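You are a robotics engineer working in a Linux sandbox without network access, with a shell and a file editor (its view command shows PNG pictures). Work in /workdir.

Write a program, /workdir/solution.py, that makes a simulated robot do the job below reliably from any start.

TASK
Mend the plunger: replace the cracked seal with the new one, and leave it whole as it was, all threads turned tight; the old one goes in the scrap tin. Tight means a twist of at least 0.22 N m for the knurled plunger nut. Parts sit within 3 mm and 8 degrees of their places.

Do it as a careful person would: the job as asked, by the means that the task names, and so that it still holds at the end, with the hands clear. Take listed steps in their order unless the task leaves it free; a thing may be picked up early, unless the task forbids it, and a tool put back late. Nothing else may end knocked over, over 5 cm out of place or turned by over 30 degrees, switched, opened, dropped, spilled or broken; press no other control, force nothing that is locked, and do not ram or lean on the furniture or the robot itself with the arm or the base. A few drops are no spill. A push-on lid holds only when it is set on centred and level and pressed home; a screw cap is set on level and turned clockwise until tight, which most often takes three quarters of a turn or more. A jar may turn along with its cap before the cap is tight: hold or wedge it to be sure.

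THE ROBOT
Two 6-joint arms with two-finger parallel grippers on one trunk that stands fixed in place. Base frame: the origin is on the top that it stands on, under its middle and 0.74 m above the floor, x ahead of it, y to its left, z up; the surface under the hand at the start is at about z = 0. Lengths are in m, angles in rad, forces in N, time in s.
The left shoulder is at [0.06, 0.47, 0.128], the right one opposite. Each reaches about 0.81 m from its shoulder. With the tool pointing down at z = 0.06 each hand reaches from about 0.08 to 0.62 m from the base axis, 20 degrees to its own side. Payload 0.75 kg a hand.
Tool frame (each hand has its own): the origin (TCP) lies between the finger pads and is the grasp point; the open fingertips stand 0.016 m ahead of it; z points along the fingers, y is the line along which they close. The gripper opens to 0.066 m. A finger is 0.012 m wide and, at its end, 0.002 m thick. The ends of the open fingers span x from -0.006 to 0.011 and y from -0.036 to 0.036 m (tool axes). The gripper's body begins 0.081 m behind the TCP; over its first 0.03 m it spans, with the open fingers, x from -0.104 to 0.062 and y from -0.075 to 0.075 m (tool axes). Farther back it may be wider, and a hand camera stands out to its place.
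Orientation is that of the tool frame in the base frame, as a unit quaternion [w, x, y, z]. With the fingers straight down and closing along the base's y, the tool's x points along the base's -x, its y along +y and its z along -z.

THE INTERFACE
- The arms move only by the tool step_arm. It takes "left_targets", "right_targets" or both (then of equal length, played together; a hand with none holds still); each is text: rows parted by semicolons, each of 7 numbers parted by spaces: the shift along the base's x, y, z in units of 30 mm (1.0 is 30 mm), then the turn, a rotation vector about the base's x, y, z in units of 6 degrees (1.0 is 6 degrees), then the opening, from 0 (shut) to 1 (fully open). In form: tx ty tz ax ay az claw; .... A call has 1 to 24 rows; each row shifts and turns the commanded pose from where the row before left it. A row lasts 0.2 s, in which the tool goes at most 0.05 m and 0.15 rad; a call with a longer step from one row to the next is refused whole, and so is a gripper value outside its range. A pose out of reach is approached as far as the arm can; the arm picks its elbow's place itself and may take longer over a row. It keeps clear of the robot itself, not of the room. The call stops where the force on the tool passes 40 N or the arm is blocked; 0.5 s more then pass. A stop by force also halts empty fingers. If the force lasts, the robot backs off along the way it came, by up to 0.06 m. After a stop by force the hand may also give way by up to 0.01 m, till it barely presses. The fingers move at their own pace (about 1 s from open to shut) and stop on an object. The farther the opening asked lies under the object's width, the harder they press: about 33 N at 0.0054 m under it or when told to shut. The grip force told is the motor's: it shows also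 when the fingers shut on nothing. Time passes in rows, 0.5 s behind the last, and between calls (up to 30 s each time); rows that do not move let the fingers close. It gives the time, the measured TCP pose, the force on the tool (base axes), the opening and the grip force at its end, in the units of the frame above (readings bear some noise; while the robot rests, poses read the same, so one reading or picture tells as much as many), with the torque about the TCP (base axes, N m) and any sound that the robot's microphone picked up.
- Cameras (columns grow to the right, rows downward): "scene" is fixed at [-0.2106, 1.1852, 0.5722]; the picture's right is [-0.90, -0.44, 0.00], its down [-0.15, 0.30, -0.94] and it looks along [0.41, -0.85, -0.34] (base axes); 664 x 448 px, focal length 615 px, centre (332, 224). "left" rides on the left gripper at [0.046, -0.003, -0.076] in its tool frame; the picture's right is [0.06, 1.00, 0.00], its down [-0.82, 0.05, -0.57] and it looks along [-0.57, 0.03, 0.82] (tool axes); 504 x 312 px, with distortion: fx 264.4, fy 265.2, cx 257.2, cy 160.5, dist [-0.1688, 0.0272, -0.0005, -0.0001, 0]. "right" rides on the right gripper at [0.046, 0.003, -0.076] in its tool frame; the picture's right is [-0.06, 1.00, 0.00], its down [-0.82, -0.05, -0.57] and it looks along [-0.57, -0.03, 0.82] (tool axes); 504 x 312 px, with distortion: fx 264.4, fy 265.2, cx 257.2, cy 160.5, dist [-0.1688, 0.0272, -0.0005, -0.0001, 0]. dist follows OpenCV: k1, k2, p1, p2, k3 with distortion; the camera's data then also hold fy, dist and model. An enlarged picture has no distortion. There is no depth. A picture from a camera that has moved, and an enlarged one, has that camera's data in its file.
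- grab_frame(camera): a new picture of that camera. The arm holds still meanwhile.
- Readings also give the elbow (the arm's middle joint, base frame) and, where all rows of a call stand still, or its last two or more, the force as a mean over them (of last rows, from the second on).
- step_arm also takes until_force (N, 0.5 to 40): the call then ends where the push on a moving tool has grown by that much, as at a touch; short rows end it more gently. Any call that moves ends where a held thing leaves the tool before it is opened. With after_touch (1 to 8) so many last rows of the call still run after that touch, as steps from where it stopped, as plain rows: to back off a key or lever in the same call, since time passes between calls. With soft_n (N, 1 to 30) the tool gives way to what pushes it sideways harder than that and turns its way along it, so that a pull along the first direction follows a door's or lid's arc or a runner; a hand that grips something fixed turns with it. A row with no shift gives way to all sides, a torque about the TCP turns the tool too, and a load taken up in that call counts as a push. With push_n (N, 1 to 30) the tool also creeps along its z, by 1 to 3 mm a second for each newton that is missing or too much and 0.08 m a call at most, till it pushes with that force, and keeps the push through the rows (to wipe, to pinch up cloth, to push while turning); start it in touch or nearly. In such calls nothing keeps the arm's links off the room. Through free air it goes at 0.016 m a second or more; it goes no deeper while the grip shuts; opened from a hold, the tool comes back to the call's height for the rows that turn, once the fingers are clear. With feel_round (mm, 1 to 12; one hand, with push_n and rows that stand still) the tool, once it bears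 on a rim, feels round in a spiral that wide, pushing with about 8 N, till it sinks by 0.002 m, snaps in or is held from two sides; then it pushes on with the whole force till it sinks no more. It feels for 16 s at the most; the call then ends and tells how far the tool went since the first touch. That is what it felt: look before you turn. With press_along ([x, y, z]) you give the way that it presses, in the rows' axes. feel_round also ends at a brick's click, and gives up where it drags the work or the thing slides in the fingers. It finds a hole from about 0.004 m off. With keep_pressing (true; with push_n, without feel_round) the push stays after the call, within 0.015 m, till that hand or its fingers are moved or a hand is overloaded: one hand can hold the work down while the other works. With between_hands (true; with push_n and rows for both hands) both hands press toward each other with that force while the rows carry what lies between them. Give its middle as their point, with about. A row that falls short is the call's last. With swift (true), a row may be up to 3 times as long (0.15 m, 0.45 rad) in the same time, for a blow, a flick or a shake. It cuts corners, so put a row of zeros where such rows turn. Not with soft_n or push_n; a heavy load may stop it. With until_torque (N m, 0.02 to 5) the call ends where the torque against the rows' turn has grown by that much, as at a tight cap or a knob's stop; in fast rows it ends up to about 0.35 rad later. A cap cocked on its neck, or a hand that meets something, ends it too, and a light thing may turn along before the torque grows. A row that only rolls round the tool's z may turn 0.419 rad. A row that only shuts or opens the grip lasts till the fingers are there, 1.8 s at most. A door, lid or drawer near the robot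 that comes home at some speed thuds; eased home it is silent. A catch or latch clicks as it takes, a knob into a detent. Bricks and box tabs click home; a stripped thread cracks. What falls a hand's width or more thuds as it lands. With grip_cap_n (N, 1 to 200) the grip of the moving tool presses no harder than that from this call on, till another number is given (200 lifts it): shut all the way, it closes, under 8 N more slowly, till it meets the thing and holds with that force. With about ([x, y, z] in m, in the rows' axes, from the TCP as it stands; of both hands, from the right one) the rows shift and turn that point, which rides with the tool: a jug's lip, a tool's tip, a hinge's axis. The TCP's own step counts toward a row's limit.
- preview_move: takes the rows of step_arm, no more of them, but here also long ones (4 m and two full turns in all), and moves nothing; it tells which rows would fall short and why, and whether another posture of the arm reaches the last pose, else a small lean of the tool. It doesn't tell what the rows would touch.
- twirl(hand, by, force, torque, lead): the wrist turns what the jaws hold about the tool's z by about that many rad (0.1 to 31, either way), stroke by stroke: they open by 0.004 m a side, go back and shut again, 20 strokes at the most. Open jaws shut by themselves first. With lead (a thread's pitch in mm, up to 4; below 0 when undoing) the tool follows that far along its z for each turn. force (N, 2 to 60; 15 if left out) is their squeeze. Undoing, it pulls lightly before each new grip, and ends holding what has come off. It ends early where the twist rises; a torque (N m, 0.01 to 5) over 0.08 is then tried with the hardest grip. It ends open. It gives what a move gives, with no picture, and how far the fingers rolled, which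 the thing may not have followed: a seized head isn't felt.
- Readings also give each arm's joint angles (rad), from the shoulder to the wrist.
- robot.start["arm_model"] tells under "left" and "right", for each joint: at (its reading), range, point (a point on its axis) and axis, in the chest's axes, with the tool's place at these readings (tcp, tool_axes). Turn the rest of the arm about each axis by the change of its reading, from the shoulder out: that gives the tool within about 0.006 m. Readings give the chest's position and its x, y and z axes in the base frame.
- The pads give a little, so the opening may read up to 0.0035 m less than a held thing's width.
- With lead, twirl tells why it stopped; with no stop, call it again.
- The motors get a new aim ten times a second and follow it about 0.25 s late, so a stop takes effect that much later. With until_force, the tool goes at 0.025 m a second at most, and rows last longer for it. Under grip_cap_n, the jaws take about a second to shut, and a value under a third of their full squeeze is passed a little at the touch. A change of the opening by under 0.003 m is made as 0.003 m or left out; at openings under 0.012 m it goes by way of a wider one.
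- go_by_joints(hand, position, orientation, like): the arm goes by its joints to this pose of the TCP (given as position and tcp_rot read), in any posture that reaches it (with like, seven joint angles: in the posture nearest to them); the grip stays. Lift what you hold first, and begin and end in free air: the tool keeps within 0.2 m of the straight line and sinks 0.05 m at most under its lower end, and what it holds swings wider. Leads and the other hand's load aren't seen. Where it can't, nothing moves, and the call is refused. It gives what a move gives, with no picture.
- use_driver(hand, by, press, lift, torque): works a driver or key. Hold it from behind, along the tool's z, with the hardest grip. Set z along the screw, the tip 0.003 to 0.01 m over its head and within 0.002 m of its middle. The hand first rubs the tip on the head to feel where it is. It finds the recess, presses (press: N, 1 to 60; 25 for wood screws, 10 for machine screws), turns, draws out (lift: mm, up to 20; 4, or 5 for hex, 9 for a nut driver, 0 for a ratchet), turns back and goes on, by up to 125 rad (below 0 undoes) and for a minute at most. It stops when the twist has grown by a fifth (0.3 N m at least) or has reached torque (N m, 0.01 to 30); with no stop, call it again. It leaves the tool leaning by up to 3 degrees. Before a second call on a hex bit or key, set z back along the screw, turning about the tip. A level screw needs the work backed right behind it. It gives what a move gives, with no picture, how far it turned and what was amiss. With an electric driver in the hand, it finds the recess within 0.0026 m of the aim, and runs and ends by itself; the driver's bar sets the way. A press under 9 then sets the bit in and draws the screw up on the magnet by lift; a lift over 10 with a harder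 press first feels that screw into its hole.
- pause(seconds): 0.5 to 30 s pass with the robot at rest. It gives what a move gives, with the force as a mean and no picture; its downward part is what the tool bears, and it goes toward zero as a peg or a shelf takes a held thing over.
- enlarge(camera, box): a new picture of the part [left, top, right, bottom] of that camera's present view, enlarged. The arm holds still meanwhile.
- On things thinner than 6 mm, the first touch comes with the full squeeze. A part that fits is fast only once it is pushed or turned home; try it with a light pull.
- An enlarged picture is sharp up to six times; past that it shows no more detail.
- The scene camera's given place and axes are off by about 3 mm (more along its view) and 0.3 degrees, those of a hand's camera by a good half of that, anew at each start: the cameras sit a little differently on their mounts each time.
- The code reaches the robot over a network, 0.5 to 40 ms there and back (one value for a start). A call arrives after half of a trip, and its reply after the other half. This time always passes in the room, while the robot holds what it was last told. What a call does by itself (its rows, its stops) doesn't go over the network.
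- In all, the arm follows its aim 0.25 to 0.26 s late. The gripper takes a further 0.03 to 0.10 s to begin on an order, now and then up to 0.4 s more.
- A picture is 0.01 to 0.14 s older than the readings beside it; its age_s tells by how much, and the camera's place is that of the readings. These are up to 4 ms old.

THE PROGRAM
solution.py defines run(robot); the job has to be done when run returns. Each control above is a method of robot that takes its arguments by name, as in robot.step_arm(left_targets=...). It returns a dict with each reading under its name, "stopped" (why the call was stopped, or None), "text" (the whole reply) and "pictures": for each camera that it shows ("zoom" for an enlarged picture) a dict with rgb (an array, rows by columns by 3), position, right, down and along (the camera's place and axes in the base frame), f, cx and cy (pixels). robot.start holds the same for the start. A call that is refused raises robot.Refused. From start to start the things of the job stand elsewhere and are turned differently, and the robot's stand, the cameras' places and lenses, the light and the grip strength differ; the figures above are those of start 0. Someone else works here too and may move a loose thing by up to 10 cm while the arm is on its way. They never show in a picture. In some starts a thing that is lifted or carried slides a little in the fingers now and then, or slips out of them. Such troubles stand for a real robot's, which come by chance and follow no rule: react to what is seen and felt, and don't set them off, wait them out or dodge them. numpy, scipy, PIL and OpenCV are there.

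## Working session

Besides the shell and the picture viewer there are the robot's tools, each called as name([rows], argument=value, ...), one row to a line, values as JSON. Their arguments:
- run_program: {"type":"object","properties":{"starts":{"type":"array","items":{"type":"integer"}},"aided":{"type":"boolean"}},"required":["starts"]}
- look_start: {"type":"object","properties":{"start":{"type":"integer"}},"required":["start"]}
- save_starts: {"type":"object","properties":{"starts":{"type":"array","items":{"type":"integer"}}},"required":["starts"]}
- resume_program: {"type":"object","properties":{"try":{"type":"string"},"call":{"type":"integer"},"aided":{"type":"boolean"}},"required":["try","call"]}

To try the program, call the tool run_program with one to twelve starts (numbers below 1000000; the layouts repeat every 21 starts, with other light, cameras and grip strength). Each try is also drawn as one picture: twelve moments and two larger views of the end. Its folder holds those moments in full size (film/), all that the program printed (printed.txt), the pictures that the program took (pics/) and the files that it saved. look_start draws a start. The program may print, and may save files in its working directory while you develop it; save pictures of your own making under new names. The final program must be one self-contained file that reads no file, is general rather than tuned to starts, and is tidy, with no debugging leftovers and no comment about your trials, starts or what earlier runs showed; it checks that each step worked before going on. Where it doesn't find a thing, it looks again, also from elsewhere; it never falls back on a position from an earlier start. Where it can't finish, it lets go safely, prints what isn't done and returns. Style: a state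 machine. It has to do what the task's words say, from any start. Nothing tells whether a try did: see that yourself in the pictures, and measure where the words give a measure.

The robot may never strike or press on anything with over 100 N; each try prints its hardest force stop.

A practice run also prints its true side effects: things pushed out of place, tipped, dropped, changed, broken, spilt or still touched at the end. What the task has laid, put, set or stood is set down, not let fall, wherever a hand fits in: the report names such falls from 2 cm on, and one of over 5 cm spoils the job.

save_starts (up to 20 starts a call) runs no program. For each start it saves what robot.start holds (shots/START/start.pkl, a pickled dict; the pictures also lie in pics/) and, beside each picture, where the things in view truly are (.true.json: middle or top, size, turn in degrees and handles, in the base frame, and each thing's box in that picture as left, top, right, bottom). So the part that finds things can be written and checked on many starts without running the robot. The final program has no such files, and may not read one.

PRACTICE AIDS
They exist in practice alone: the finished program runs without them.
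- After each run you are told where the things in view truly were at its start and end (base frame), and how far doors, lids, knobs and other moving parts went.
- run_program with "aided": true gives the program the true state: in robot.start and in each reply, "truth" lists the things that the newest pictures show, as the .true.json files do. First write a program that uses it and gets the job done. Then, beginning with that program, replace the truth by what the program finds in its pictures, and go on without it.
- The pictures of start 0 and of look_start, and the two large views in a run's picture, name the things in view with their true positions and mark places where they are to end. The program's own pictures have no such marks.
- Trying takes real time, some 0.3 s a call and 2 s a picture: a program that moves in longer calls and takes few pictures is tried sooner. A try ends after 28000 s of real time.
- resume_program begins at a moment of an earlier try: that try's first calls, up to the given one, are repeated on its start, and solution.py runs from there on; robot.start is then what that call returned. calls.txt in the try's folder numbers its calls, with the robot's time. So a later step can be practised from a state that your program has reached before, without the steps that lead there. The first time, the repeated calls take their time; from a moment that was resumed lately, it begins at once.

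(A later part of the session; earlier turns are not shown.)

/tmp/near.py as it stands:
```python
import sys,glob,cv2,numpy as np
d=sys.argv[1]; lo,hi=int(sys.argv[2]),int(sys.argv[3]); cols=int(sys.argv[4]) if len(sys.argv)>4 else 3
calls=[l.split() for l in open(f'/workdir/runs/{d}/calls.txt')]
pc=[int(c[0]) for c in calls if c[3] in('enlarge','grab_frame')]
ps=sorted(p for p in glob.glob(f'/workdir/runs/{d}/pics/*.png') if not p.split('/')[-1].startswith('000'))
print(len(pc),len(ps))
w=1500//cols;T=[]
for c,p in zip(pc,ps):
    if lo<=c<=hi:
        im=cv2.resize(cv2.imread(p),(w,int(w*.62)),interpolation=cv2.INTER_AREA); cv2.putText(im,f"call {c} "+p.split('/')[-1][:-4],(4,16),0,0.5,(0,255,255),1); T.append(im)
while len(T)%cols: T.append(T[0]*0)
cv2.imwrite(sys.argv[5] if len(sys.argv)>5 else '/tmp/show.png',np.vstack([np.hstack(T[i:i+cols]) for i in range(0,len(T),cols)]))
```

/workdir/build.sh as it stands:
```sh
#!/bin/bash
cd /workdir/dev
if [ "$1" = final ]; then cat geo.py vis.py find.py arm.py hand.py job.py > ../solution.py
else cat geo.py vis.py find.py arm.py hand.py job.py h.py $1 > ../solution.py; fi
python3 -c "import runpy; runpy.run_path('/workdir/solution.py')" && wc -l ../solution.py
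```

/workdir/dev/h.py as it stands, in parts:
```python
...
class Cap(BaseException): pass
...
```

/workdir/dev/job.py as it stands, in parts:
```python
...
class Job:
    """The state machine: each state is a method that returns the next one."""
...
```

View /tmp/show.png

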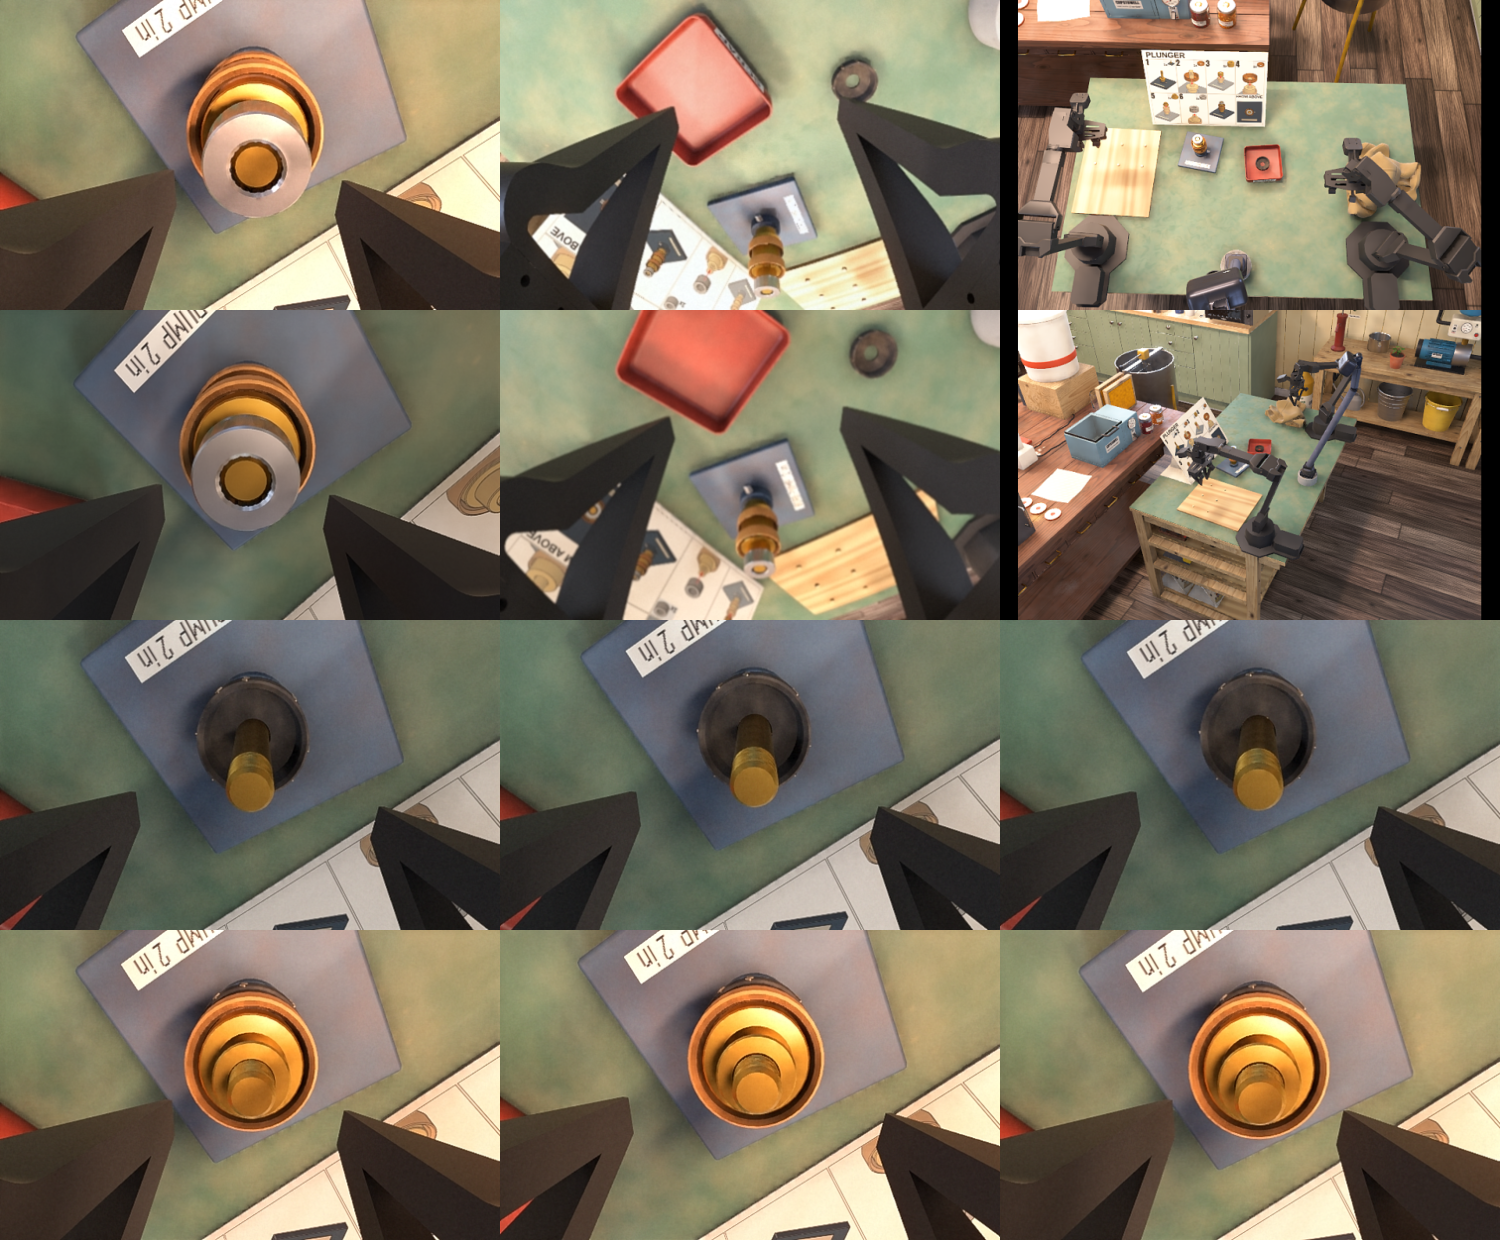

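run_program(starts=[293817,545513,771155,953168,824547,919395,843373,278115,788775,302768,132577,584680])

```text
start 293817: the program ran to its end; ended at 508 s after 442 calls; force stops 0; side effects: none; picture: runs/048_start293817/film.png
truly, at the start (base frame, m): plunger stand middle [0.428, 0.156, 0.065], turned -92.0 degrees; seal middle [0.386, 0.415, 0.017], turned -111.0 degrees; brass spacer middle [0.428, 0.156, 0.073], turned -92.0 degrees; seal middle [0.428, 0.156, 0.094], turned -92.0 degrees; brass follower middle [0.428, 0.156, 0.102], turned -92.0 degrees; knurled plunger nut middle [0.428, 0.156, 0.123], turned -92.0 degrees; cracked seal middle [0.428, 0.156, 0.064], turned -92.0 degrees; scrap tin top [0.361, -0.076, 0.004], turned -115.0 degrees; scrap tin middle [0.361, -0.076, 0.018], turned -115.0 degrees; plunger parts board middle [0.329, 0.399, 0.008], turned -93.0 degrees; plunger leaflet middle [0.613, 0.12, 0.133], turned -90.0 degrees
truly, at the end (base frame, m): plunger stand middle [0.428, 0.156, 0.065], turned -92.0 degrees; seal middle [0.428, 0.155, 0.064], turned -83.0 degrees; brass spacer middle [0.428, 0.155, 0.073], turned -112.0 degrees; seal middle [0.428, 0.155, 0.094], turned -105.0 degrees; brass follower middle [0.428, 0.155, 0.102], turned -110.0 degrees; knurled plunger nut middle [0.428, 0.156, 0.123], turned 92.0 degrees; cracked seal middle [0.359, -0.075, 0.012], turned -70.0 degrees; scrap tin top [0.361, -0.076, 0.004], turned -115.0 degrees; plunger parts board middle [0.329, 0.399, 0.008], turned -93.0 degrees; brown shorts middle [0.311, -0.482, 0.032], its own corners (two of the hem, then the upper outer ends) [[0.268, -0.443, 0.001], [0.288, -0.55, 0.001], [0.316, -0.561,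 0.023], [0.225, -0.45, 0.001]], the middle of its top edge [0.324, -0.562, 0.051], 21% lying open; scrap tin middle [0.361, -0.076, 0.018], turned -115.0 degrees; filter bowl middle [0.321, 0.485, -0.162], turned -90.0 degrees
Done: the new seal is in, the nut is tight and the cracked seal lies in the tin.

start 545513: the program ran to its end; ended at 533 s after 474 calls; force stops 0; side effects: none; picture: runs/048_start545513/film.png
truly, at the start (base frame, m): plunger stand middle [0.402, 0.124, 0.065], turned -75.0 degrees; seal middle [0.329, 0.393, 0.017], turned 80.0 degrees; brass spacer middle [0.402, 0.124, 0.073], turned -75.0 degrees; seal middle [0.402, 0.124, 0.094], turned -75.0 degrees; brass follower middle [0.402, 0.124, 0.102], turned -75.0 degrees; knurled plunger nut middle [0.402, 0.124, 0.123], turned -75.0 degrees; cracked seal middle [0.402, 0.124, 0.064], turned -75.0 degrees; scrap tin top [0.399, -0.09, 0.004], turned -58.0 degrees; scrap tin middle [0.399, -0.09, 0.018], turned -58.0 degrees; plunger parts board middle [0.334, 0.436, 0.008], turned -90.0 degrees; plunger leaflet middle [0.617, 0.087, 0.133], turned -91.0 degrees
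truly, at the end (base frame, m): plunger stand middle [0.402, 0.124, 0.065], turned -75.0 degrees; seal middle [0.401, 0.124, 0.064], turned 109.0 degrees; brass spacer middle [0.402, 0.124, 0.073], turned -76.0 degrees; seal middle [0.401, 0.124, 0.094], turned -90.0 degrees; brass follower middle [0.401, 0.124, 0.102], turned -91.0 degrees; knurled plunger nut middle [0.402, 0.124, 0.123], turned 107.0 degrees; cracked seal middle [0.399, -0.09, 0.012], turned -54.0 degrees; scrap tin top [0.399, -0.09, 0.004], turned -58.0 degrees; plunger parts board middle [0.334, 0.436, 0.008], turned -90.0 degrees; brown shorts middle [0.311, -0.482, 0.032], its own corners (two of the hem, then the upper outer ends) [[0.268, -0.443, 0.001], [0.288, -0.55, 0.001], [0.316, -0.561, 0.023], [0.225, -0.45, 0.001]], the middle of its top edge [0.325, -0.562, 0.051], 21% lying open; scrap tin middle [0.399, -0.09, 0.018], turned -58.0 degrees
Done: the new seal is in, the nut is tight and the cracked seal lies in the tin.

start 771155: the program ran to its end; ended at 494 s after 432 calls; force stops 0; side effects: none; picture: runs/048_start771155/film.png
truly, at the start (base frame, m): plunger stand middle [0.383, 0.099, 0.065], turned -71.0 degrees; seal middle [0.406, 0.372, 0.017], turned 20.0 degrees; brass spacer middle [0.383, 0.099, 0.073], turned -71.0 degrees; seal middle [0.383, 0.099, 0.094], turned -71.0 degrees; brass follower middle [0.383, 0.099, 0.102], turned -71.0 degrees; knurled plunger nut middle [0.383, 0.099, 0.123], turned -71.0 degrees; cracked seal middle [0.383, 0.099, 0.064], turned -71.0 degrees; scrap tin top [0.4, -0.089, 0.004], turned -108.0 degrees; scrap tin middle [0.4, -0.089, 0.018], turned -108.0 degrees; plunger parts board middle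 [0.335, 0.397, 0.008], turned -90.0 degrees; plunger leaflet middle [0.613, 0.12, 0.133], turned -90.0 degrees
truly, at the end (base frame, m): plunger stand middle [0.383, 0.099, 0.065], turned -71.0 degrees; seal middle [0.382, 0.099, 0.064], turned 31.0 degrees; brass spacer middle [0.382, 0.099, 0.073], turned -86.0 degrees; seal middle [0.383, 0.099, 0.094], turned -87.0 degrees; brass follower middle [0.383, 0.099, 0.102], turned -72.0 degrees; knurled plunger nut middle [0.383, 0.099, 0.123], turned 115.0 degrees; cracked seal middle [0.4, -0.09, 0.012], turned -57.0 degrees; scrap tin top [0.4, -0.089, 0.004], turned -108.0 degrees; plunger parts board middle [0.335, 0.397, 0.008], turned -90.0 degrees; brown shorts middle [0.311, -0.482, 0.032], its own corners (two of the hem, then the upper outer ends) [[0.268, -0.443, 0.001], [0.288, -0.55, 0.001], [0.316, -0.561, 0.023], [0.225, -0.45, 0.001]], the middle of its top edge [0.325, -0.562, 0.051], 21% lying open; scrap tin middle [0.4, -0.089, 0.018], turned -108.0 degrees
Done: the new seal is in, the nut is tight and the cracked seal lies in the tin.

start 953168: the program ran to its end; ended at 516 s after 445 calls; force stops 0; side effects: none; picture: runs/048_start953168/film.png
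truly, at the start (base frame, m): plunger stand middle [0.409, 0.186, 0.065], turned -106.0 degrees; seal middle [0.443, 0.551, 0.017], turned -164.0 degrees; brass spacer middle [0.409, 0.186, 0.073], turned -106.0 degrees; seal middle [0.409, 0.186, 0.094], turned -106.0 degrees; brass follower middle [0.409, 0.186, 0.102], turned -106.0 degrees; knurled plunger nut middle [0.409, 0.186, 0.123], turned -106.0 degrees; cracked seal middle [0.409, 0.186, 0.064], turned -106.0 degrees; scrap tin top [0.332, 0.006, 0.004], turned -101.0 degrees; brown shorts middle [0.311, -0.382, 0.032], its own corners (two of the hem, then the upper outer ends) [[0.268, -0.343, 0.001], [0.288, -0.45, 0.001], [0.316, -0.461, 0.023], [0.225, -0.35, 0.001]], the middle of its top edge [0.324, -0.462, 0.051], 21% lying open; plunger parts board middle [0.333, 0.517, 0.008], turned -90.0 degrees; plunger leaflet middle [0.613, 0.22, 0.133], turned -90.0 degrees
truly, at the end (base frame, m): plunger stand middle [0.409, 0.186, 0.065], turned -105.0 degrees; seal middle [0.409, 0.186, 0.064], turned -125.0 degrees; brass spacer middle [0.41, 0.186, 0.073], turned -108.0 degrees; seal middle [0.41, 0.186, 0.094], turned -119.0 degrees; brass follower middle [0.409, 0.186, 0.102], turned -122.0 degrees; knurled plunger nut middle [0.409, 0.186, 0.123], turned 87.0 degrees; cracked seal middle [0.332, 0.007, 0.012], turned -84.0 degrees; scrap tin top [0.332, 0.006, 0.004], turned -101.0 degrees; plunger parts board middle [0.333, 0.517, 0.008], turned -90.0 degrees; brown shorts middle [0.311, -0.382, 0.032], its own corners (two of the hem, then the upper outer ends) [[0.268, -0.343, 0.001], [0.288, -0.45, 0.001], [0.316, -0.461, 0.023], [0.225, -0.35, 0.001]], the middle of its top edge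 [0.324, -0.462, 0.051], 21% lying open; plunger leaflet middle [0.613, 0.22, 0.133], turned -90.0 degrees; scrap tin middle [0.332, 0.006, 0.018], turned -101.0 degrees
Done: the new seal is in, the nut is tight and the cracked seal lies in the tin.

start 824547: the program ran to its end; ended at 502 s after 459 calls; force stops 0; side effects: none; picture: runs/048_start824547/film.png
truly, at the start (base frame, m): plunger stand middle [0.403, 0.125, 0.065], turned -84.0 degrees; seal middle [0.389, 0.424, 0.017], turned 136.0 degrees; brass spacer middle [0.403, 0.125, 0.073], turned -84.0 degrees; seal middle [0.403, 0.125, 0.094], turned -84.0 degrees; brass follower middle [0.403, 0.125, 0.102], turned -84.0 degrees; knurled plunger nut middle [0.403, 0.125, 0.123], turned -84.0 degrees; cracked seal middle [0.403, 0.125, 0.064], turned -84.0 degrees; scrap tin top [0.355, -0.09, 0.004], turned -96.0 degrees; scrap tin middle [0.355, -0.09, 0.018], turned -96.0 degrees; plunger parts board middle [0.333, 0.39, 0.008], turned -90.0 degrees; plunger leaflet middle [0.615, 0.129, 0.133], turned -91.0 degrees
truly, at the end (base frame, m): plunger stand middle [0.403, 0.125, 0.065], turned -85.0 degrees; seal middle [0.403, 0.124, 0.064], turned 156.0 degrees; brass spacer middle [0.403, 0.125, 0.073], turned -116.0 degrees; seal middle [0.403, 0.125, 0.094], turned -87.0 degrees; brass follower middle [0.402, 0.125, 0.102], turned -101.0 degrees; knurled plunger nut middle [0.403, 0.125, 0.123], turned 67.0 degrees; cracked seal middle [0.355, -0.088, 0.012], turned -58.0 degrees; scrap tin top [0.355, -0.09, 0.004], turned -96.0 degrees; plunger parts board middle [0.333, 0.39, 0.008], turned -90.0 degrees; brown shorts middle [0.311, -0.482, 0.032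], its own corners (two of the hem, then the upper outer ends) [[0.268, -0.443, 0.001], [0.288, -0.55, 0.001], [0.316, -0.561, 0.023], [0.225, -0.45, 0.001]], the middle of its top edge [0.325, -0.562, 0.051], 21% lying open; scrap tin middle [0.355, -0.09, 0.018], turned -96.0 degrees
Done: the new seal is in, the nut is tight and the cracked seal lies in the tin.

start 919395: the program ran to its end; ended at 480 s after 428 calls; force stops 0; side effects: none; picture: runs/048_start919395/film.png
truly, at the start (base frame, m): plunger stand middle [0.399, 0.144, 0.065], turned -107.0 degrees; seal middle [0.383, 0.35, 0.017], turned 178.0 degrees; brass spacer middle [0.399, 0.144, 0.073], turned -107.0 degrees; seal middle [0.399, 0.144, 0.094], turned -107.0 degrees; brass follower middle [0.399, 0.144, 0.102], turned -107.0 degrees; knurled plunger nut middle [0.399, 0.144, 0.123], turned -107.0 degrees; cracked seal middle [0.399, 0.144, 0.064], turned -107.0 degrees; scrap tin top [0.424, -0.061, 0.004], turned -98.0 degrees; scrap tin middle [0.424, -0.061, 0.018], turned -98.0 degrees; plunger parts board middle [0.333, 0.39, 0.008], turned -90.0 degrees; plunger leaflet middle [0.621, 0.097, 0.133], turned -90.0 degrees
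truly, at the end (base frame, m): plunger stand middle [0.399, 0.144, 0.065], turned -107.0 degrees; seal middle [0.4, 0.144, 0.064], turned -162.0 degrees; brass spacer middle [0.399, 0.144, 0.073], turned -138.0 degrees; seal middle [0.4, 0.144, 0.094], turned -142.0 degrees; brass follower middle [0.399, 0.144, 0.102], turned -117.0 degrees; knurled plunger nut middle [0.399, 0.144, 0.123], turned 82.0 degrees; cracked seal middle [0.425, -0.06, 0.012], turned -101.0 degrees; scrap tin top [0.424, -0.061, 0.004], turned -98.0 degrees; plunger parts board middle [0.333, 0.39, 0.008], turned -90.0 degrees; brown shorts middle [0.311, -0.482, 0.032], its own corners (two of the hem, then the upper outer ends) [[0.268, -0.443, 0.001], [0.288, -0.55, 0.001], [0.316, -0.561, 0.023], [0.225, -0.45, 0.001]], the middle of its top edge [0.324, -0.562, 0.051], 21% lying open; scrap tin middle [0.424, -0.061, 0.018], turned -98.0 degrees
Done: the new seal is in, the nut is tight and the cracked seal lies in the tin.

start 843373: the program ran to its end; ended at 572 s after 496 calls; force stops 0; side effects: none; picture: runs/048_start843373/film.png
truly, at the start (base frame, m): plunger stand middle [0.38, 0.04, 0.065], turned -76.0 degrees; seal middle [0.31, 0.233, 0.017], turned 32.0 degrees; brass spacer middle [0.38, 0.04, 0.073], turned -76.0 degrees; seal middle [0.38, 0.04, 0.094], turned -76.0 degrees; brass follower middle [0.38, 0.04, 0.102], turned -76.0 degrees; knurled plunger nut middle [0.38, 0.04, 0.123], turned -76.0 degrees; cracked seal middle [0.38, 0.04, 0.064], turned -76.0 degrees; scrap tin top [0.398, -0.151, 0.004], turned -95.0 degrees; scrap tin middle [0.398, -0.151, 0.018], turned -95.0 degrees; plunger parts board middle [0.333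, 0.34, 0.008], turned -90.0 degrees; plunger leaflet middle [0.612, 0.082, 0.133], turned -90.0 degrees; brown shorts middle [0.311, -0.532, 0.032], its own corners (two of the hem, then the upper outer ends) [[0.268, -0.493, 0.001], [0.288, -0.6, 0.001], [0.316, -0.611, 0.023], [0.225, -0.5, 0.001]], the middle of its top edge [0.324, -0.612, 0.051], 21% lying open
truly, at the end (base frame, m): plunger stand middle [0.38, 0.04, 0.065], turned -76.0 degrees; seal middle [0.381, 0.04, 0.064], turned 46.0 degrees; brass spacer middle [0.38, 0.04, 0.073], turned -66.0 degrees; seal middle [0.381, 0.04, 0.094], turned -85.0 degrees; brass follower middle [0.38, 0.04, 0.102], turned -70.0 degrees; knurled plunger nut middle [0.38, 0.04, 0.123], turned 123.0 degrees; cracked seal middle [0.399, -0.148, 0.012], turned -60.0 degrees; scrap tin top [0.398, -0.151, 0.004], turned -95.0 degrees; plunger parts board middle [0.333, 0.34, 0.008], turned -90.0 degrees; brown shorts middle [0.311, -0.532, 0.032], its own corners (two of the hem, then the upper outer ends) [[0.268, -0.493, 0.001], [0.288, -0.6, 0.001], [0.316, -0.611, 0.023], [0.225, -0.5, 0.001]], the middle of its top edge [0.324, -0.612, 0.051], 21% lying open; scrap tin middle [0.398, -0.151, 0.018], turned -95.0 degrees
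Setback in put_aside: stopped in row 1 (left hand): the held thing left the tool; the commanded pose is now the measured one
Done: the new seal is in, the nut is tight and the cracked seal lies in the tin.

start 278115: the program ran to its end; ended at 551 s after 512 calls; force stops 0; side effects: none; picture: runs/048_start278115/film.png
truly, at the start (base frame, m): plunger stand middle [0.381, 0.123, 0.065], turned -97.0 degrees; seal middle [0.367, 0.441, 0.017], turned -112.0 degrees; brass spacer middle [0.381, 0.123, 0.073], turned -97.0 degrees; seal middle [0.381, 0.123, 0.094], turned -97.0 degrees; brass follower middle [0.381, 0.123, 0.102], turned -97.0 degrees; knurled plunger nut middle [0.381, 0.123, 0.123], turned -97.0 degrees; cracked seal middle [0.381, 0.123, 0.064], turned -97.0 degrees; scrap tin top [0.353, -0.104, 0.004], turned -84.0 degrees; scrap tin middle [0.353, -0.104, 0.018], turned -84.0 degrees; plunger parts board middle [0.333, 0.39, 0.008], turned -90.0 degrees; plunger leaflet middle [0.617, 0.125, 0.133], turned -89.0 degrees
truly, at the end (base frame, m): plunger stand middle [0.381, 0.123, 0.065], turned -97.0 degrees; seal middle [0.381, 0.122, 0.064], turned -95.0 degrees; brass spacer middle [0.381, 0.122, 0.073], turned -126.0 degrees; seal middle [0.381, 0.122, 0.094], turned -98.0 degrees; brass follower middle [0.381, 0.123, 0.102], turned -114.0 degrees; knurled plunger nut middle [0.381, 0.123, 0.123], turned -67.0 degrees; cracked seal middle [0.355, -0.105, 0.012], turned -70.0 degrees; scrap tin top [0.353, -0.104, 0.004], turned -84.0 degrees; plunger parts board middle [0.333, 0.39, 0.008], turned -90.0 degrees; brown shorts middle [0.311, -0.482, 0.032], its own corners (two of the hem, then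 the upper outer ends) [[0.268, -0.443, 0.001], [0.288, -0.55, 0.001], [0.316, -0.561, 0.023], [0.225, -0.45, 0.001]], the middle of its top edge [0.325, -0.562, 0.051], 21% lying open; scrap tin middle [0.353, -0.104, 0.018], turned -84.0 degrees
Setback in thread_on: the upper seal does not go onto the rod
Done: the new seal is in, the nut is tight and the cracked seal lies in the tin.

start 788775: the program ran to its end; ended at 480 s after 422 calls; force stops 0; side effects: none; picture: runs/048_start788775/film.png
truly, at the start (base frame, m): plunger stand middle [0.399, 0.144, 0.065], turned -107.0 degrees; seal middle [0.383, 0.35, 0.017], turned 178.0 degrees; brass spacer middle [0.399, 0.144, 0.073], turned -107.0 degrees; seal middle [0.399, 0.144, 0.094], turned -107.0 degrees; brass follower middle [0.399, 0.144, 0.102], turned -107.0 degrees; knurled plunger nut middle [0.399, 0.144, 0.123], turned -107.0 degrees; cracked seal middle [0.399, 0.144, 0.064], turned -107.0 degrees; scrap tin top [0.424, -0.061, 0.004], turned -98.0 degrees; brown shorts middle [0.311, -0.482, 0.032], its own corners (two of the hem, then the upper outer ends) [[0.268, -0.443, 0.001], [0.288, -0.55, 0.001], [0.316, -0.561, 0.023], [0.225, -0.45, 0.001]], the middle of its top edge [0.324, -0.562, 0.051], 21% lying open; plunger parts board middle [0.333, 0.39, 0.008], turned -90.0 degrees; plunger leaflet middle [0.621, 0.097, 0.133], turned -90.0 degrees; scrap tin middle [0.424, -0.061, 0.018], turned -98.0 degrees
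truly, at the end (base frame, m): plunger stand middle [0.399, 0.144, 0.065], turned -107.0 degrees; seal middle [0.4, 0.144, 0.064], turned -161.0 degrees; brass spacer middle [0.399, 0.144, 0.073], turned -122.0 degrees; seal middle [0.399, 0.144, 0.094], turned -122.0 degrees; brass follower middle [0.399, 0.144, 0.102], turned -122.0 degrees; knurled plunger nut middle [0.399, 0.144, 0.123], turned 42.0 degrees; cracked seal middle [0.422, -0.057, 0.012], turned -87.0 degrees; scrap tin top [0.424, -0.061, 0.004], turned -98.0 degrees; plunger parts board middle [0.333, 0.39, 0.008], turned -90.0 degrees; brown shorts middle [0.311, -0.482, 0.032], its own corners (two of the hem, then the upper outer ends) [[0.268, -0.443, 0.001], [0.288, -0.55, 0.001], [0.316, -0.561, 0.023], [0.225, -0.45, 0.001]], the middle of its top edge [0.324, -0.562, 0.051], 21% lying open; filter bowl middle [0.321, 0.485, -0.162], turned -90.0 degrees; scrap tin middle [0.424, -0.061, 0.018], turned -98.0 degrees
Done: the new seal is in, the nut is tight and the cracked seal lies in the tin.

start 302768: the program ran to its end; ended at 494 s after 427 calls; force stops 0; side effects: none; picture: runs/048_start302768/film.png
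truly, at the start (base frame, m): plunger stand middle [0.389, 0.151, 0.065], turned -128.0 degrees; seal middle [0.337, 0.481, 0.017], turned -147.0 degrees; brass spacer middle [0.389, 0.151, 0.073], turned -128.0 degrees; seal middle [0.389, 0.151, 0.094], turned -128.0 degrees; brass follower middle [0.389, 0.151, 0.102], turned -128.0 degrees; knurled plunger nut middle [0.389, 0.151, 0.123], turned -128.0 degrees; cracked seal middle [0.389, 0.151, 0.064], turned -128.0 degrees; scrap tin top [0.384, -0.037, 0.004], turned -95.0 degrees; brown shorts middle [0.311, -0.432, 0.032], its own corners (two of the hem, then the upper outer ends) [[0.268, -0.393, 0.001], [0.288, -0.5, 0.001], [0.316, -0.511, 0.023], [0.225, -0.4, 0.001]], the middle of its top edge [0.324, -0.512, 0.051], 21% lying open; plunger parts board middle [0.333, 0.44, 0.008], turned -90.0 degrees; scrap tin middle [0.384, -0.037, 0.018], turned -95.0 degrees; plunger leaflet middle [0.619, 0.168, 0.133], turned -90.0 degrees
truly, at the end (base frame, m): plunger stand middle [0.389, 0.151, 0.065], turned -128.0 degrees; seal middle [0.39, 0.15, 0.064], turned -120.0 degrees; brass spacer middle [0.39, 0.15, 0.073], turned -143.0 degrees; seal middle [0.389, 0.151, 0.094], turned -144.0 degrees; brass follower middle [0.39, 0.15, 0.102], turned -124.0 degrees; knurled plunger nut middle [0.389, 0.151, 0.123], turned 66.0 degrees; cracked seal middle [0.385, -0.034, 0.012], turned -99.0 degrees; scrap tin top [0.384, -0.037, 0.004], turned -95.0 degrees; plunger parts board middle [0.333, 0.44, 0.008], turned -90.0 degrees; brown shorts middle [0.311, -0.432, 0.032], its own corners (two of the hem, then the upper outer ends) [[0.268, -0.393, 0.001], [0.288, -0.5, 0.001], [0.316, -0.511, 0.023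], [0.225, -0.4, 0.001]], the middle of its top edge [0.324, -0.512, 0.051], 21% lying open; scrap tin middle [0.384, -0.037, 0.018], turned -95.0 degrees; plunger leaflet middle [0.619, 0.168, 0.133], turned -90.0 degrees
Done: the new seal is in, the nut is tight and the cracked seal lies in the tin.

start 132577: the program ran to its end; ended at 520 s after 452 calls; force stops 0; side effects: none; picture: runs/048_start132577/film.png
truly, at the start (base frame, m): plunger stand middle [0.397, 0.109, 0.065], turned -98.0 degrees; seal middle [0.394, 0.371, 0.017], turned 90.0 degrees; brass spacer middle [0.397, 0.109, 0.073], turned -98.0 degrees; seal middle [0.397, 0.109, 0.094], turned -98.0 degrees; brass follower middle [0.397, 0.109, 0.102], turned -98.0 degrees; knurled plunger nut middle [0.397, 0.109, 0.123], turned -98.0 degrees; cracked seal middle [0.397, 0.109, 0.064], turned -98.0 degrees; scrap tin top [0.341, -0.084, 0.004], turned -71.0 degrees; scrap tin middle [0.341, -0.084, 0.018], turned -71.0 degrees; plunger parts board middle [0.325, 0.382, 0.008], turned -93.0 degrees; plunger leaflet middle [0.61, 0.114, 0.133], turned -91.0 degrees
truly, at the end (base frame, m): plunger stand middle [0.397, 0.11, 0.065], turned -98.0 degrees; seal middle [0.397, 0.11, 0.064], turned 104.0 degrees; brass spacer middle [0.397, 0.109, 0.073], turned -94.0 degrees; seal middle [0.397, 0.11, 0.094], turned -96.0 degrees; brass follower middle [0.397, 0.109, 0.102], turned -115.0 degrees; knurled plunger nut middle [0.397, 0.11, 0.123], turned 86.0 degrees; cracked seal middle [0.34, -0.087, 0.012], turned -76.0 degrees; scrap tin top [0.341, -0.084, 0.004], turned -71.0 degrees; plunger parts board middle [0.325, 0.382, 0.008], turned -93.0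 degrees; brown shorts middle [0.311, -0.482, 0.032], its own corners (two of the hem, then the upper outer ends) [[0.268, -0.443, 0.001], [0.288, -0.55, 0.001], [0.316, -0.561, 0.023], [0.225, -0.45, 0.001]], the middle of its top edge [0.324, -0.562, 0.051], 21% lying open; scrap tin middle [0.341, -0.084, 0.018], turned -71.0 degrees
Setback in put_aside: stopped in row 1 (left hand): the held thing left the tool; the commanded pose is now the measured one
Done: the new seal is in, the nut is tight and the cracked seal lies in the tin.

start 584680: the program ran to its end; ended at 511 s after 463 calls; force stops 0; side effects: none; picture: runs/048_start584680/film.png
truly, at the start (base frame, m): plunger stand middle [0.388, 0.066, 0.065], turned -73.0 degrees; seal middle [0.324, 0.281, 0.017], turned 95.0 degrees; brass spacer middle [0.388, 0.066, 0.073], turned -73.0 degrees; seal middle [0.388, 0.066, 0.094], turned -73.0 degrees; brass follower middle [0.388, 0.066, 0.102], turned -73.0 degrees; knurled plunger nut middle [0.388, 0.066, 0.123], turned -73.0 degrees; cracked seal middle [0.388, 0.066, 0.064], turned -73.0 degrees; scrap tin top [0.341, -0.141, 0.004], turned -70.0 degrees; scrap tin middle [0.341, -0.141, 0.018], turned -70.0 degrees; plunger parts board middle [0.333, 0.34, 0.008], turned -90.0 degrees; plunger leaflet middle [0.618, 0.073, 0.133], turned -88.0 degrees
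truly, at the end (base frame, m): plunger stand middle [0.388, 0.066, 0.065], turned -73.0 degrees; seal middle [0.388, 0.066, 0.064], turned 110.0 degrees; brass spacer middle [0.388, 0.066, 0.073], turned -88.0 degrees; seal middle [0.388, 0.066, 0.094], turned -86.0 degrees; brass follower middle [0.388, 0.066, 0.102], turned -71.0 degrees; knurled plunger nut middle [0.388, 0.066, 0.123], turned 67.0 degrees; cracked seal middle [0.34, -0.14, 0.012], turned -49.0 degrees; scrap tin top [0.341, -0.141, 0.004], turned -70.0 degrees; plunger parts board middle [0.333, 0.34, 0.008], turned -90.0 degrees; brown shorts middle [0.311, -0.532, 0.032], its own corners (two of the hem, then the upper outer ends) [[0.268, -0.493, 0.001], [0.288, -0.6, 0.001], [0.316, -0.611, 0.023], [0.225, -0.5, 0.001]], the middle of its top edge [0.324, -0.612, 0.051], 21% lying open; scrap tin middle [0.341, -0.141, 0.018], turned -70.0 degrees
Done: the new seal is in, the nut is tight and the cracked seal lies in the tin.
```

```bash
cd /workdir; grep -n -B7 -A6 "SETBACK" runs/039_start403899/out.txt | cut -c1-200; grep -n pause runs/048_start{278115,843373,132577}/calls.txt; p=$(grep pause runs/048_start278115/calls.txt | cut -d' ' -f1); python3 /tmp/near.py 048_start278115 $((p-78)) $((p+25)) 4
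```

```text
117-[191 246s] FETCH spacer
118-[193 249s]    locate spacer True [204.2  77.2   0.4] t0/-53 m0.87 spacer[200, 73, 13]
119-[195 252s]    settle [ 0.2  0.3 -2. ] -> [0.3 0.  0.5] 1
120-[196 253s]    take spacer [ 2.1  0.  29.6] p-0 0.0396 32.8
121-[198 254s]    hold False [ 2.1  0.  29.6] p-0.1 s0.27/126 gap 0.0327
122-[198 254s] PUT_ASIDE spacer
123-[199 256s]   !! ['stopped in row 1 (left hand): the held thing left the tool; the commanded pose is now the measured one']
124:[199 256s] SETBACK Setback('stopped in row 1 (left hand): the held thing left the tool; the commanded pose is now the measured one')
125-[199 256s] RECOVER spacer
126-[205 266s] SEARCH spacer
127-[207 270s]    candidates spacer ['[197.2  76.1  -5.4]'] spacer[197, 76, 13]
128-[208 270s]    identify spacer True [197.2  76.1  -5.4] [196.1  79.2   1.1] t0/78 m0.95
129-[211 278s]    locate spacer True [201.4  80.2   0.8] t0/-55 m0.87 spacer[197, 76, 13]
130-[211 278s] FETCH spacer
runs/048_start278115/calls.txt:302:302 334.4 s pause
runs/048_start843373/calls.txt:217:217 276.6 s pause
runs/048_start132577/calls.txt:179:179 237.9 s pause
82 82
```

View /tmp/show.png

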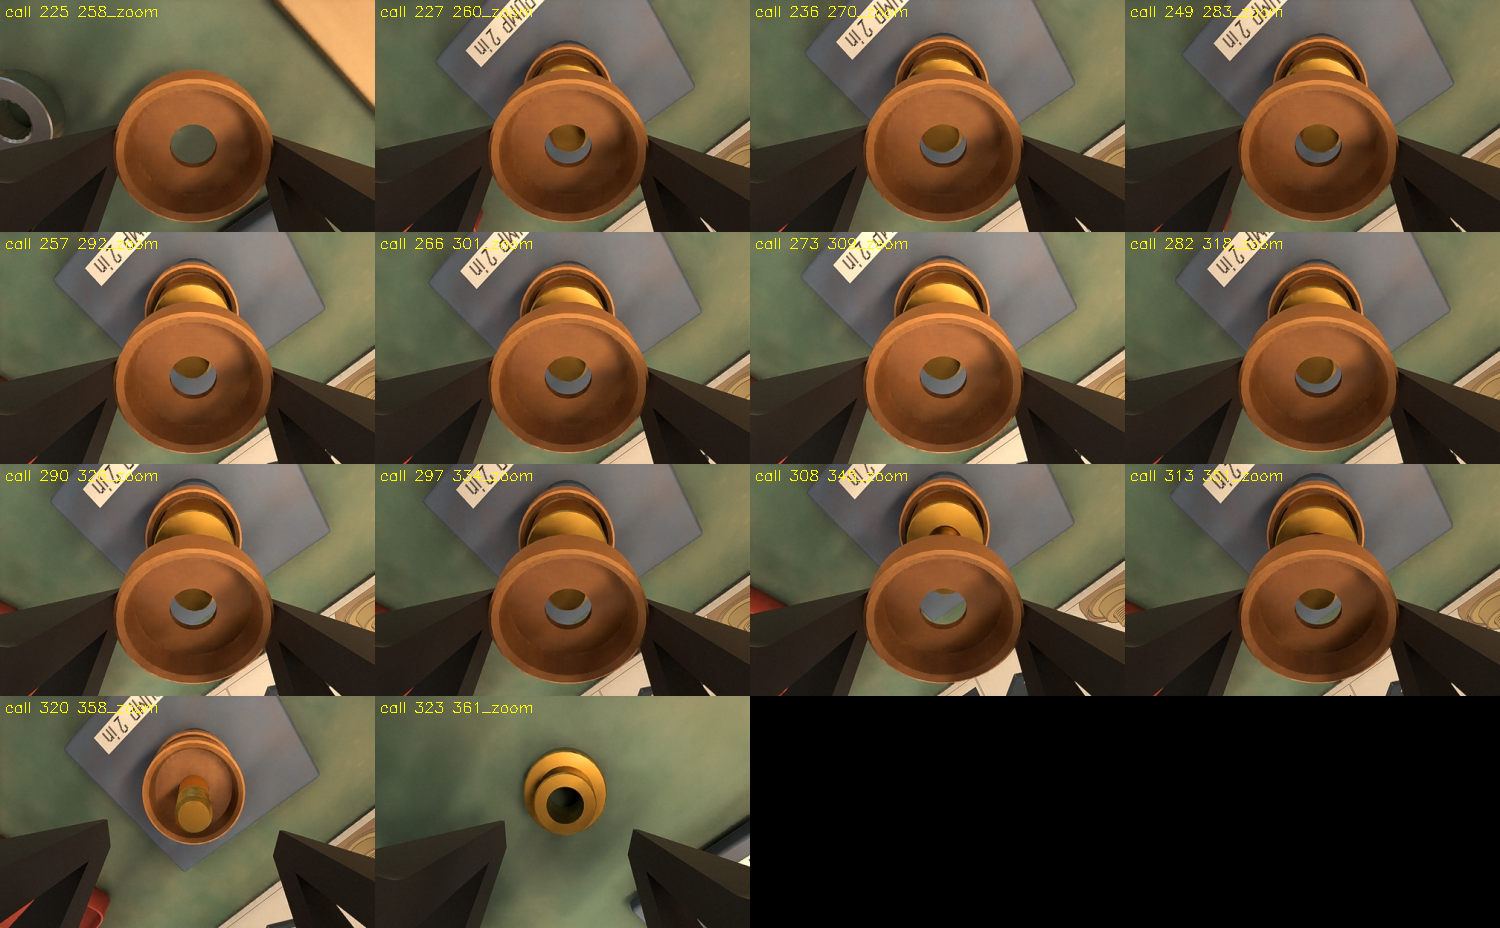

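```bash
cd /workdir && cat runs/0[23]*/out.txt | grep -c "slip_over True"; grep -c "slip_over False" runs/0[23]*/out.txt | grep -v ":0"; sed -n 234,258p runs/048_start278115/calls.txt | tr '\n' ';'; cat > solution.py <<'EOF'
def run(robot):
    s = robot.start
    print([s[k] for k in ("left_position", "left_contact_force", "left_finger_gap")])
    r = robot.enlarge(camera="left", box=[100, 0, 410, 192])
    for t in r.get("truth", []):
        if "size" in t and any(n in t["name"] for n in ("seal", "stand")):
            print(t["name"], t["centre"], t.get("tilt"), t.get("yaw"))
EOF
```

```text
313
runs/020_start9/out.txt:4
runs/021_start12/out.txt:2
runs/022_start114/out.txt:2
runs/022_start116/out.txt:1
runs/022_start118/out.txt:2
runs/022_start124/out.txt:1
runs/023_start127/out.txt:1
runs/023_start131/out.txt:1
runs/023_start133/out.txt:1
runs/023_start138/out.txt:2
runs/023_start140/out.txt:1
runs/023_start144/out.txt:3
runs/024_start140/out.txt:1
runs/024_start186/out.txt:1
runs/027_start398570/out.txt:4
runs/028_start1/out.txt:1
runs/028_start13/out.txt:1
runs/028_start4/out.txt:2
runs/029_start2/out.txt:1
runs/030_start11/out.txt:1
runs/030_start3/out.txt:4
runs/037_start5/out.txt:1
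runs/039_start403899/out.txt:1
runs/039_start625713/out.txt:1
234 282.5 s step_arm;235 283.2 s step_arm;236 283.2 s enlarge;237 284.4 s step_arm;238 285.6 s step_arm;239 286.5 s step_arm;240 287.2 s step_arm;241 287.9 s step_arm;242 288.6 s step_arm;243 289.3 s step_arm;244 290.1 s step_arm;245 290.8 s step_arm;246 291.5 s step_arm;247 292.2 s step_arm;248 292.9 s step_arm;249 292.9 s enlarge;250 293.8 s step_arm;251 294.5 s step_arm;252 295.2 s step_arm;253 295.9 s step_arm;254 296.6 s step_arm;255 297.4 s step_arm;256 298.1 s step_arm;257 298.1 s enlarge;258 299.5 s step_arm;
```

resume_program(try="048_start278115", call=238, aided=true)

```text
start 278115: the program ran to its end; ended at 286 s after 1 calls; force stops 0; side effects: plunger cup high is still touched; plunger cup high does not stay where it was left; picture: runs/049_start278115/film.png
truly, at the start (base frame, m): plunger stand middle [0.381, 0.123, 0.065], turned -97.0 degrees; seal middle [0.367, 0.441, 0.017], turned -112.0 degrees; brass spacer middle [0.381, 0.123, 0.073], turned -97.0 degrees; seal middle [0.381, 0.123, 0.094], turned -97.0 degrees; brass follower middle [0.381, 0.123, 0.102], turned -97.0 degrees; knurled plunger nut middle [0.381, 0.123, 0.123], turned -97.0 degrees; cracked seal middle [0.381, 0.123, 0.064], turned -97.0 degrees; scrap tin top [0.353, -0.104, 0.004], turned -84.0 degrees; scrap tin middle [0.353, -0.104, 0.018], turned -84.0 degrees; plunger parts board middle [0.333, 0.39, 0.008], turned -90.0 degrees; plunger leaflet middle [0.617, 0.125, 0.133], turned -89.0 degrees
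truly, at the end (base frame, m): plunger stand middle [0.381, 0.123, 0.065], turned -97.0 degrees; seal middle [0.381, 0.122, 0.064], turned -95.0 degrees; brass spacer middle [0.381, 0.122, 0.073], turned -126.0 degrees; seal middle [0.382, 0.122, 0.135], turned -97.0 degrees; brass follower middle [0.228, 0.09, 0.013], turned -115.0 degrees; knurled plunger nut middle [0.201, 0.16, 0.008], turned 158.0 degrees; cracked seal middle [0.205, -0.006, 0.008], turned -123.0 degrees; scrap tin top [0.353, -0.104, 0.004], turned -84.0 degrees; plunger leaflet middle [0.617, 0.125, 0.133], turned -89.0 degrees; scrap tin middle [0.353, -0.104, 0.018], turned -84.0 degrees; brown shorts middle [0.311, -0.482, 0.032], its own corners (two of the hem, then the upper outer ends) [[0.268, -0.443, 0.001], [0.288, -0.55, 0.001], [0.316, -0.561, 0.023], [0.225, -0.45, 0.001]], the middle of its top edge [0.325, -0.562, 0.051], 21% lying open; plunger parts board middle [0.333, 0.39, 0.008], turned -90.0 degrees
[[0.3834, 0.1201, 0.1461], [-5.9, 5.9, 12.2], 0.0486]
plunger stand [0.381, 0.123, 0.065] 0 -97.0
seal [0.381, 0.122, 0.064] 0 -95.0
seal [0.382, 0.122, 0.135] 1 -97.0
cracked seal [0.205, -0.006, 0.008] 0 -123.0
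```

```bash
cd /workdir && cat > solution.py <<'EOF'
def run(robot):
    print(robot.start["left_position"])
    for turn in (1.4, -1.4, -1.4, 1.4):
        r = robot.step_arm(left_targets=";".join([f"0 0 0 0 0 {turn} 0"] * 2))
        print(turn, r["left_position"], r["left_contact_force"], r["left_finger_gap"], r["stopped"])
    r = robot.enlarge(camera="left", box=[100, 0, 410, 192])
    print([(t["name"], t["centre"], t.get("tilt")) for t in r.get("truth", []) if "size" in t and "seal" in t["name"]])
EOF
sed -n 256,302p runs/048_start278115/calls.txt | awk '$4=="enlarge"{print $1}' | tr '\n' ' '
```

```text
257 266 273 282 290 297 
```

resume_program(try="048_start278115", call=238, aided=true)

```text
start 278115: the program ran to its end; ended at 289 s after 5 calls; force stops 0; side effects: plunger cup high is still touched; picture: runs/050_start278115/film.png
truly, at the start (base frame, m): plunger stand middle [0.381, 0.123, 0.065], turned -97.0 degrees; seal middle [0.367, 0.441, 0.017], turned -112.0 degrees; brass spacer middle [0.381, 0.123, 0.073], turned -97.0 degrees; seal middle [0.381, 0.123, 0.094], turned -97.0 degrees; brass follower middle [0.381, 0.123, 0.102], turned -97.0 degrees; knurled plunger nut middle [0.381, 0.123, 0.123], turned -97.0 degrees; cracked seal middle [0.381, 0.123, 0.064], turned -97.0 degrees; scrap tin top [0.353, -0.104, 0.004], turned -84.0 degrees; scrap tin middle [0.353, -0.104, 0.018], turned -84.0 degrees; plunger parts board middle [0.333, 0.39, 0.008], turned -90.0 degrees; plunger leaflet middle [0.617, 0.125, 0.133], turned -89.0 degrees
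truly, at the end (base frame, m): plunger stand middle [0.381, 0.123, 0.065], turned -97.0 degrees; seal middle [0.381, 0.122, 0.064], turned -95.0 degrees; brass spacer middle [0.381, 0.122, 0.073], turned -126.0 degrees; seal middle [0.382, 0.122, 0.123], turned -97.0 degrees; brass follower middle [0.228, 0.09, 0.013], turned -115.0 degrees; knurled plunger nut middle [0.201, 0.16, 0.008], turned 158.0 degrees; cracked seal middle [0.205, -0.006, 0.008], turned -123.0 degrees; plunger leaflet middle [0.617, 0.125, 0.133], turned -89.0 degrees; scrap tin middle [0.353, -0.104, 0.018], turned -84.0 degrees; brown shorts middle [0.311, -0.482, 0.032], its own corners (two of the hem, then the upper outer ends) [[0.268, -0.443, 0.001], [0.288, -0.55, 0.001], [0.316, -0.561, 0.023], [0.225, -0.45, 0.001]], the middle of its top edge [0.325, -0.562, 0.051], 21% lying open; plunger parts board middle [0.333, 0.39, 0.008], turned -90.0 degrees
[0.3834, 0.1201, 0.1461]
1.4 [0.3828, 0.1205, 0.141] [1.5, -1.4, 7.0] 0.0486 None
-1.4 [0.3822, 0.12, 0.1366] [-0.7, 0.3, 4.7] 0.0486 None
-1.4 [0.3817, 0.1198, 0.1346] [-6.8, 8.2, -1.7] 0.0486 None
1.4 [0.3831, 0.1203, 0.1338] [4.8, -4.1, 6.8] 0.0486 None
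[('seal', [0.381, 0.122, 0.064], 0), ('seal', [0.382, 0.122, 0.123], 2), ('cracked seal', [0.205, -0.006, 0.008], 0)]
```

resume_program(try="048_start278115", call=275, aided=true)

```text
start 278115: the program ran to its end; ended at 317 s after 5 calls; force stops 0; side effects: plunger cup high is still touched; picture: runs/051_start278115/film.png
truly, at the start (base frame, m): plunger stand middle [0.381, 0.123, 0.065], turned -97.0 degrees; seal middle [0.367, 0.441, 0.017], turned -112.0 degrees; brass spacer middle [0.381, 0.123, 0.073], turned -97.0 degrees; seal middle [0.381, 0.123, 0.094], turned -97.0 degrees; brass follower middle [0.381, 0.123, 0.102], turned -97.0 degrees; knurled plunger nut middle [0.381, 0.123, 0.123], turned -97.0 degrees; cracked seal middle [0.381, 0.123, 0.064], turned -97.0 degrees; scrap tin top [0.353, -0.104, 0.004], turned -84.0 degrees; scrap tin middle [0.353, -0.104, 0.018], turned -84.0 degrees; plunger parts board middle [0.333, 0.39, 0.008], turned -90.0 degrees; plunger leaflet middle [0.617, 0.125, 0.133], turned -89.0 degrees
truly, at the end (base frame, m): plunger stand middle [0.381, 0.123, 0.065], turned -97.0 degrees; seal middle [0.381, 0.122, 0.064], turned -95.0 degrees; brass spacer middle [0.381, 0.122, 0.073], turned -126.0 degrees; seal middle [0.385, 0.119, 0.137], turned -96.0 degrees; brass follower middle [0.228, 0.09, 0.013], turned -115.0 degrees; knurled plunger nut middle [0.201, 0.16, 0.008], turned 158.0 degrees; cracked seal middle [0.205, -0.006, 0.008], turned -123.0 degrees; plunger leaflet middle [0.617, 0.125, 0.133], turned -89.0 degrees; scrap tin middle [0.353, -0.104, 0.018], turned -84.0 degrees; brown shorts middle [0.311, -0.482, 0.032], its own corners (two of the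 hem, then the upper outer ends) [[0.268, -0.443, 0.001], [0.288, -0.55, 0.001], [0.316, -0.561, 0.023], [0.225, -0.45, 0.001]], the middle of its top edge [0.325, -0.562, 0.051], 21% lying open; plunger parts board middle [0.333, 0.39, 0.008], turned -90.0 degrees
[0.385, 0.1193, 0.1475]
1.4 [0.387, 0.1205, 0.1473] [1.5, 1.8, 16.7] 0.0486 None
-1.4 [0.3855, 0.1179, 0.1474] [3.0, -2.1, 15.9] 0.0486 None
-1.4 [0.3831, 0.1169, 0.1474] [-7.6, 6.6, 11.8] 0.0486 None
1.4 [0.386, 0.1176, 0.1475] [8.5, -8.2, 22.7] 0.0486 None
[('seal', [0.381, 0.122, 0.064], 0), ('seal', [0.385, 0.119, 0.137], 2), ('cracked seal', [0.205, -0.006, 0.008], 0)]
```

```bash
cd /workdir && cat > dev/exp14.py <<'EOF'

def experiment(job,state):
    real=Job.slip_over; n=[0]
    def fake(j):
        if j.part.name!='upper seal': return real(j)
        n[0]+=1
        if n[0]>=6: raise Cap()
        return False
    Job.slip_over=fake
    job.run(state)
EOF
./build.sh exp14.py
```

```text
1938 ../solution.py
```

run_program(starts=[278115], aided=true)

```text
start 278115: the program ran to its end; ended at 303 s after 254 calls; force stops 0; side effects: plunger cup high is still touched; picture: runs/052_start278115/film.png
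truly, at the start (base frame, m): plunger stand middle [0.381, 0.123, 0.065], turned -97.0 degrees; seal middle [0.367, 0.441, 0.017], turned -112.0 degrees; brass spacer middle [0.381, 0.123, 0.073], turned -97.0 degrees; seal middle [0.381, 0.123, 0.094], turned -97.0 degrees; brass follower middle [0.381, 0.123, 0.102], turned -97.0 degrees; knurled plunger nut middle [0.381, 0.123, 0.123], turned -97.0 degrees; cracked seal middle [0.381, 0.123, 0.064], turned -97.0 degrees; scrap tin top [0.353, -0.104, 0.004], turned -84.0 degrees; scrap tin middle [0.353, -0.104, 0.018], turned -84.0 degrees; plunger parts board middle [0.333, 0.39, 0.008], turned -90.0 degrees; plunger leaflet middle [0.617, 0.125, 0.133], turned -89.0 degrees
truly, at the end (base frame, m): plunger stand middle [0.381, 0.123, 0.065], turned -97.0 degrees; seal middle [0.381, 0.122, 0.064], turned -94.0 degrees; brass spacer middle [0.382, 0.123, 0.073], turned -96.0 degrees; seal middle [0.382, 0.123, 0.141], turned -127.0 degrees; brass follower middle [0.228, 0.089, 0.013], turned -116.0 degrees; knurled plunger nut middle [0.203, 0.16, 0.008], turned 160.0 degrees; cracked seal middle [0.206, -0.005, 0.008], turned -123.0 degrees; scrap tin top [0.353, -0.104, 0.004], turned -84.0 degrees; plunger leaflet middle [0.617, 0.125, 0.133], turned -89.0 degrees; scrap tin middle [0.353, -0.104, 0.018], turned -84.0 degrees; brown shorts middle [0.311, -0.482, 0.032], its own corners (two of the hem, then the upper outer ends) [[0.268, -0.443, 0.001], [0.288, -0.55, 0.001], [0.316, -0.561, 0.023], [0.225, -0.45, 0.001]], the middle of its top edge [0.325, -0.562, 0.051], 21% lying open; plunger parts board middle [0.333, 0.39, 0.008], turned -90.0 degrees
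CAPPED
cpu 33 looks 52
```

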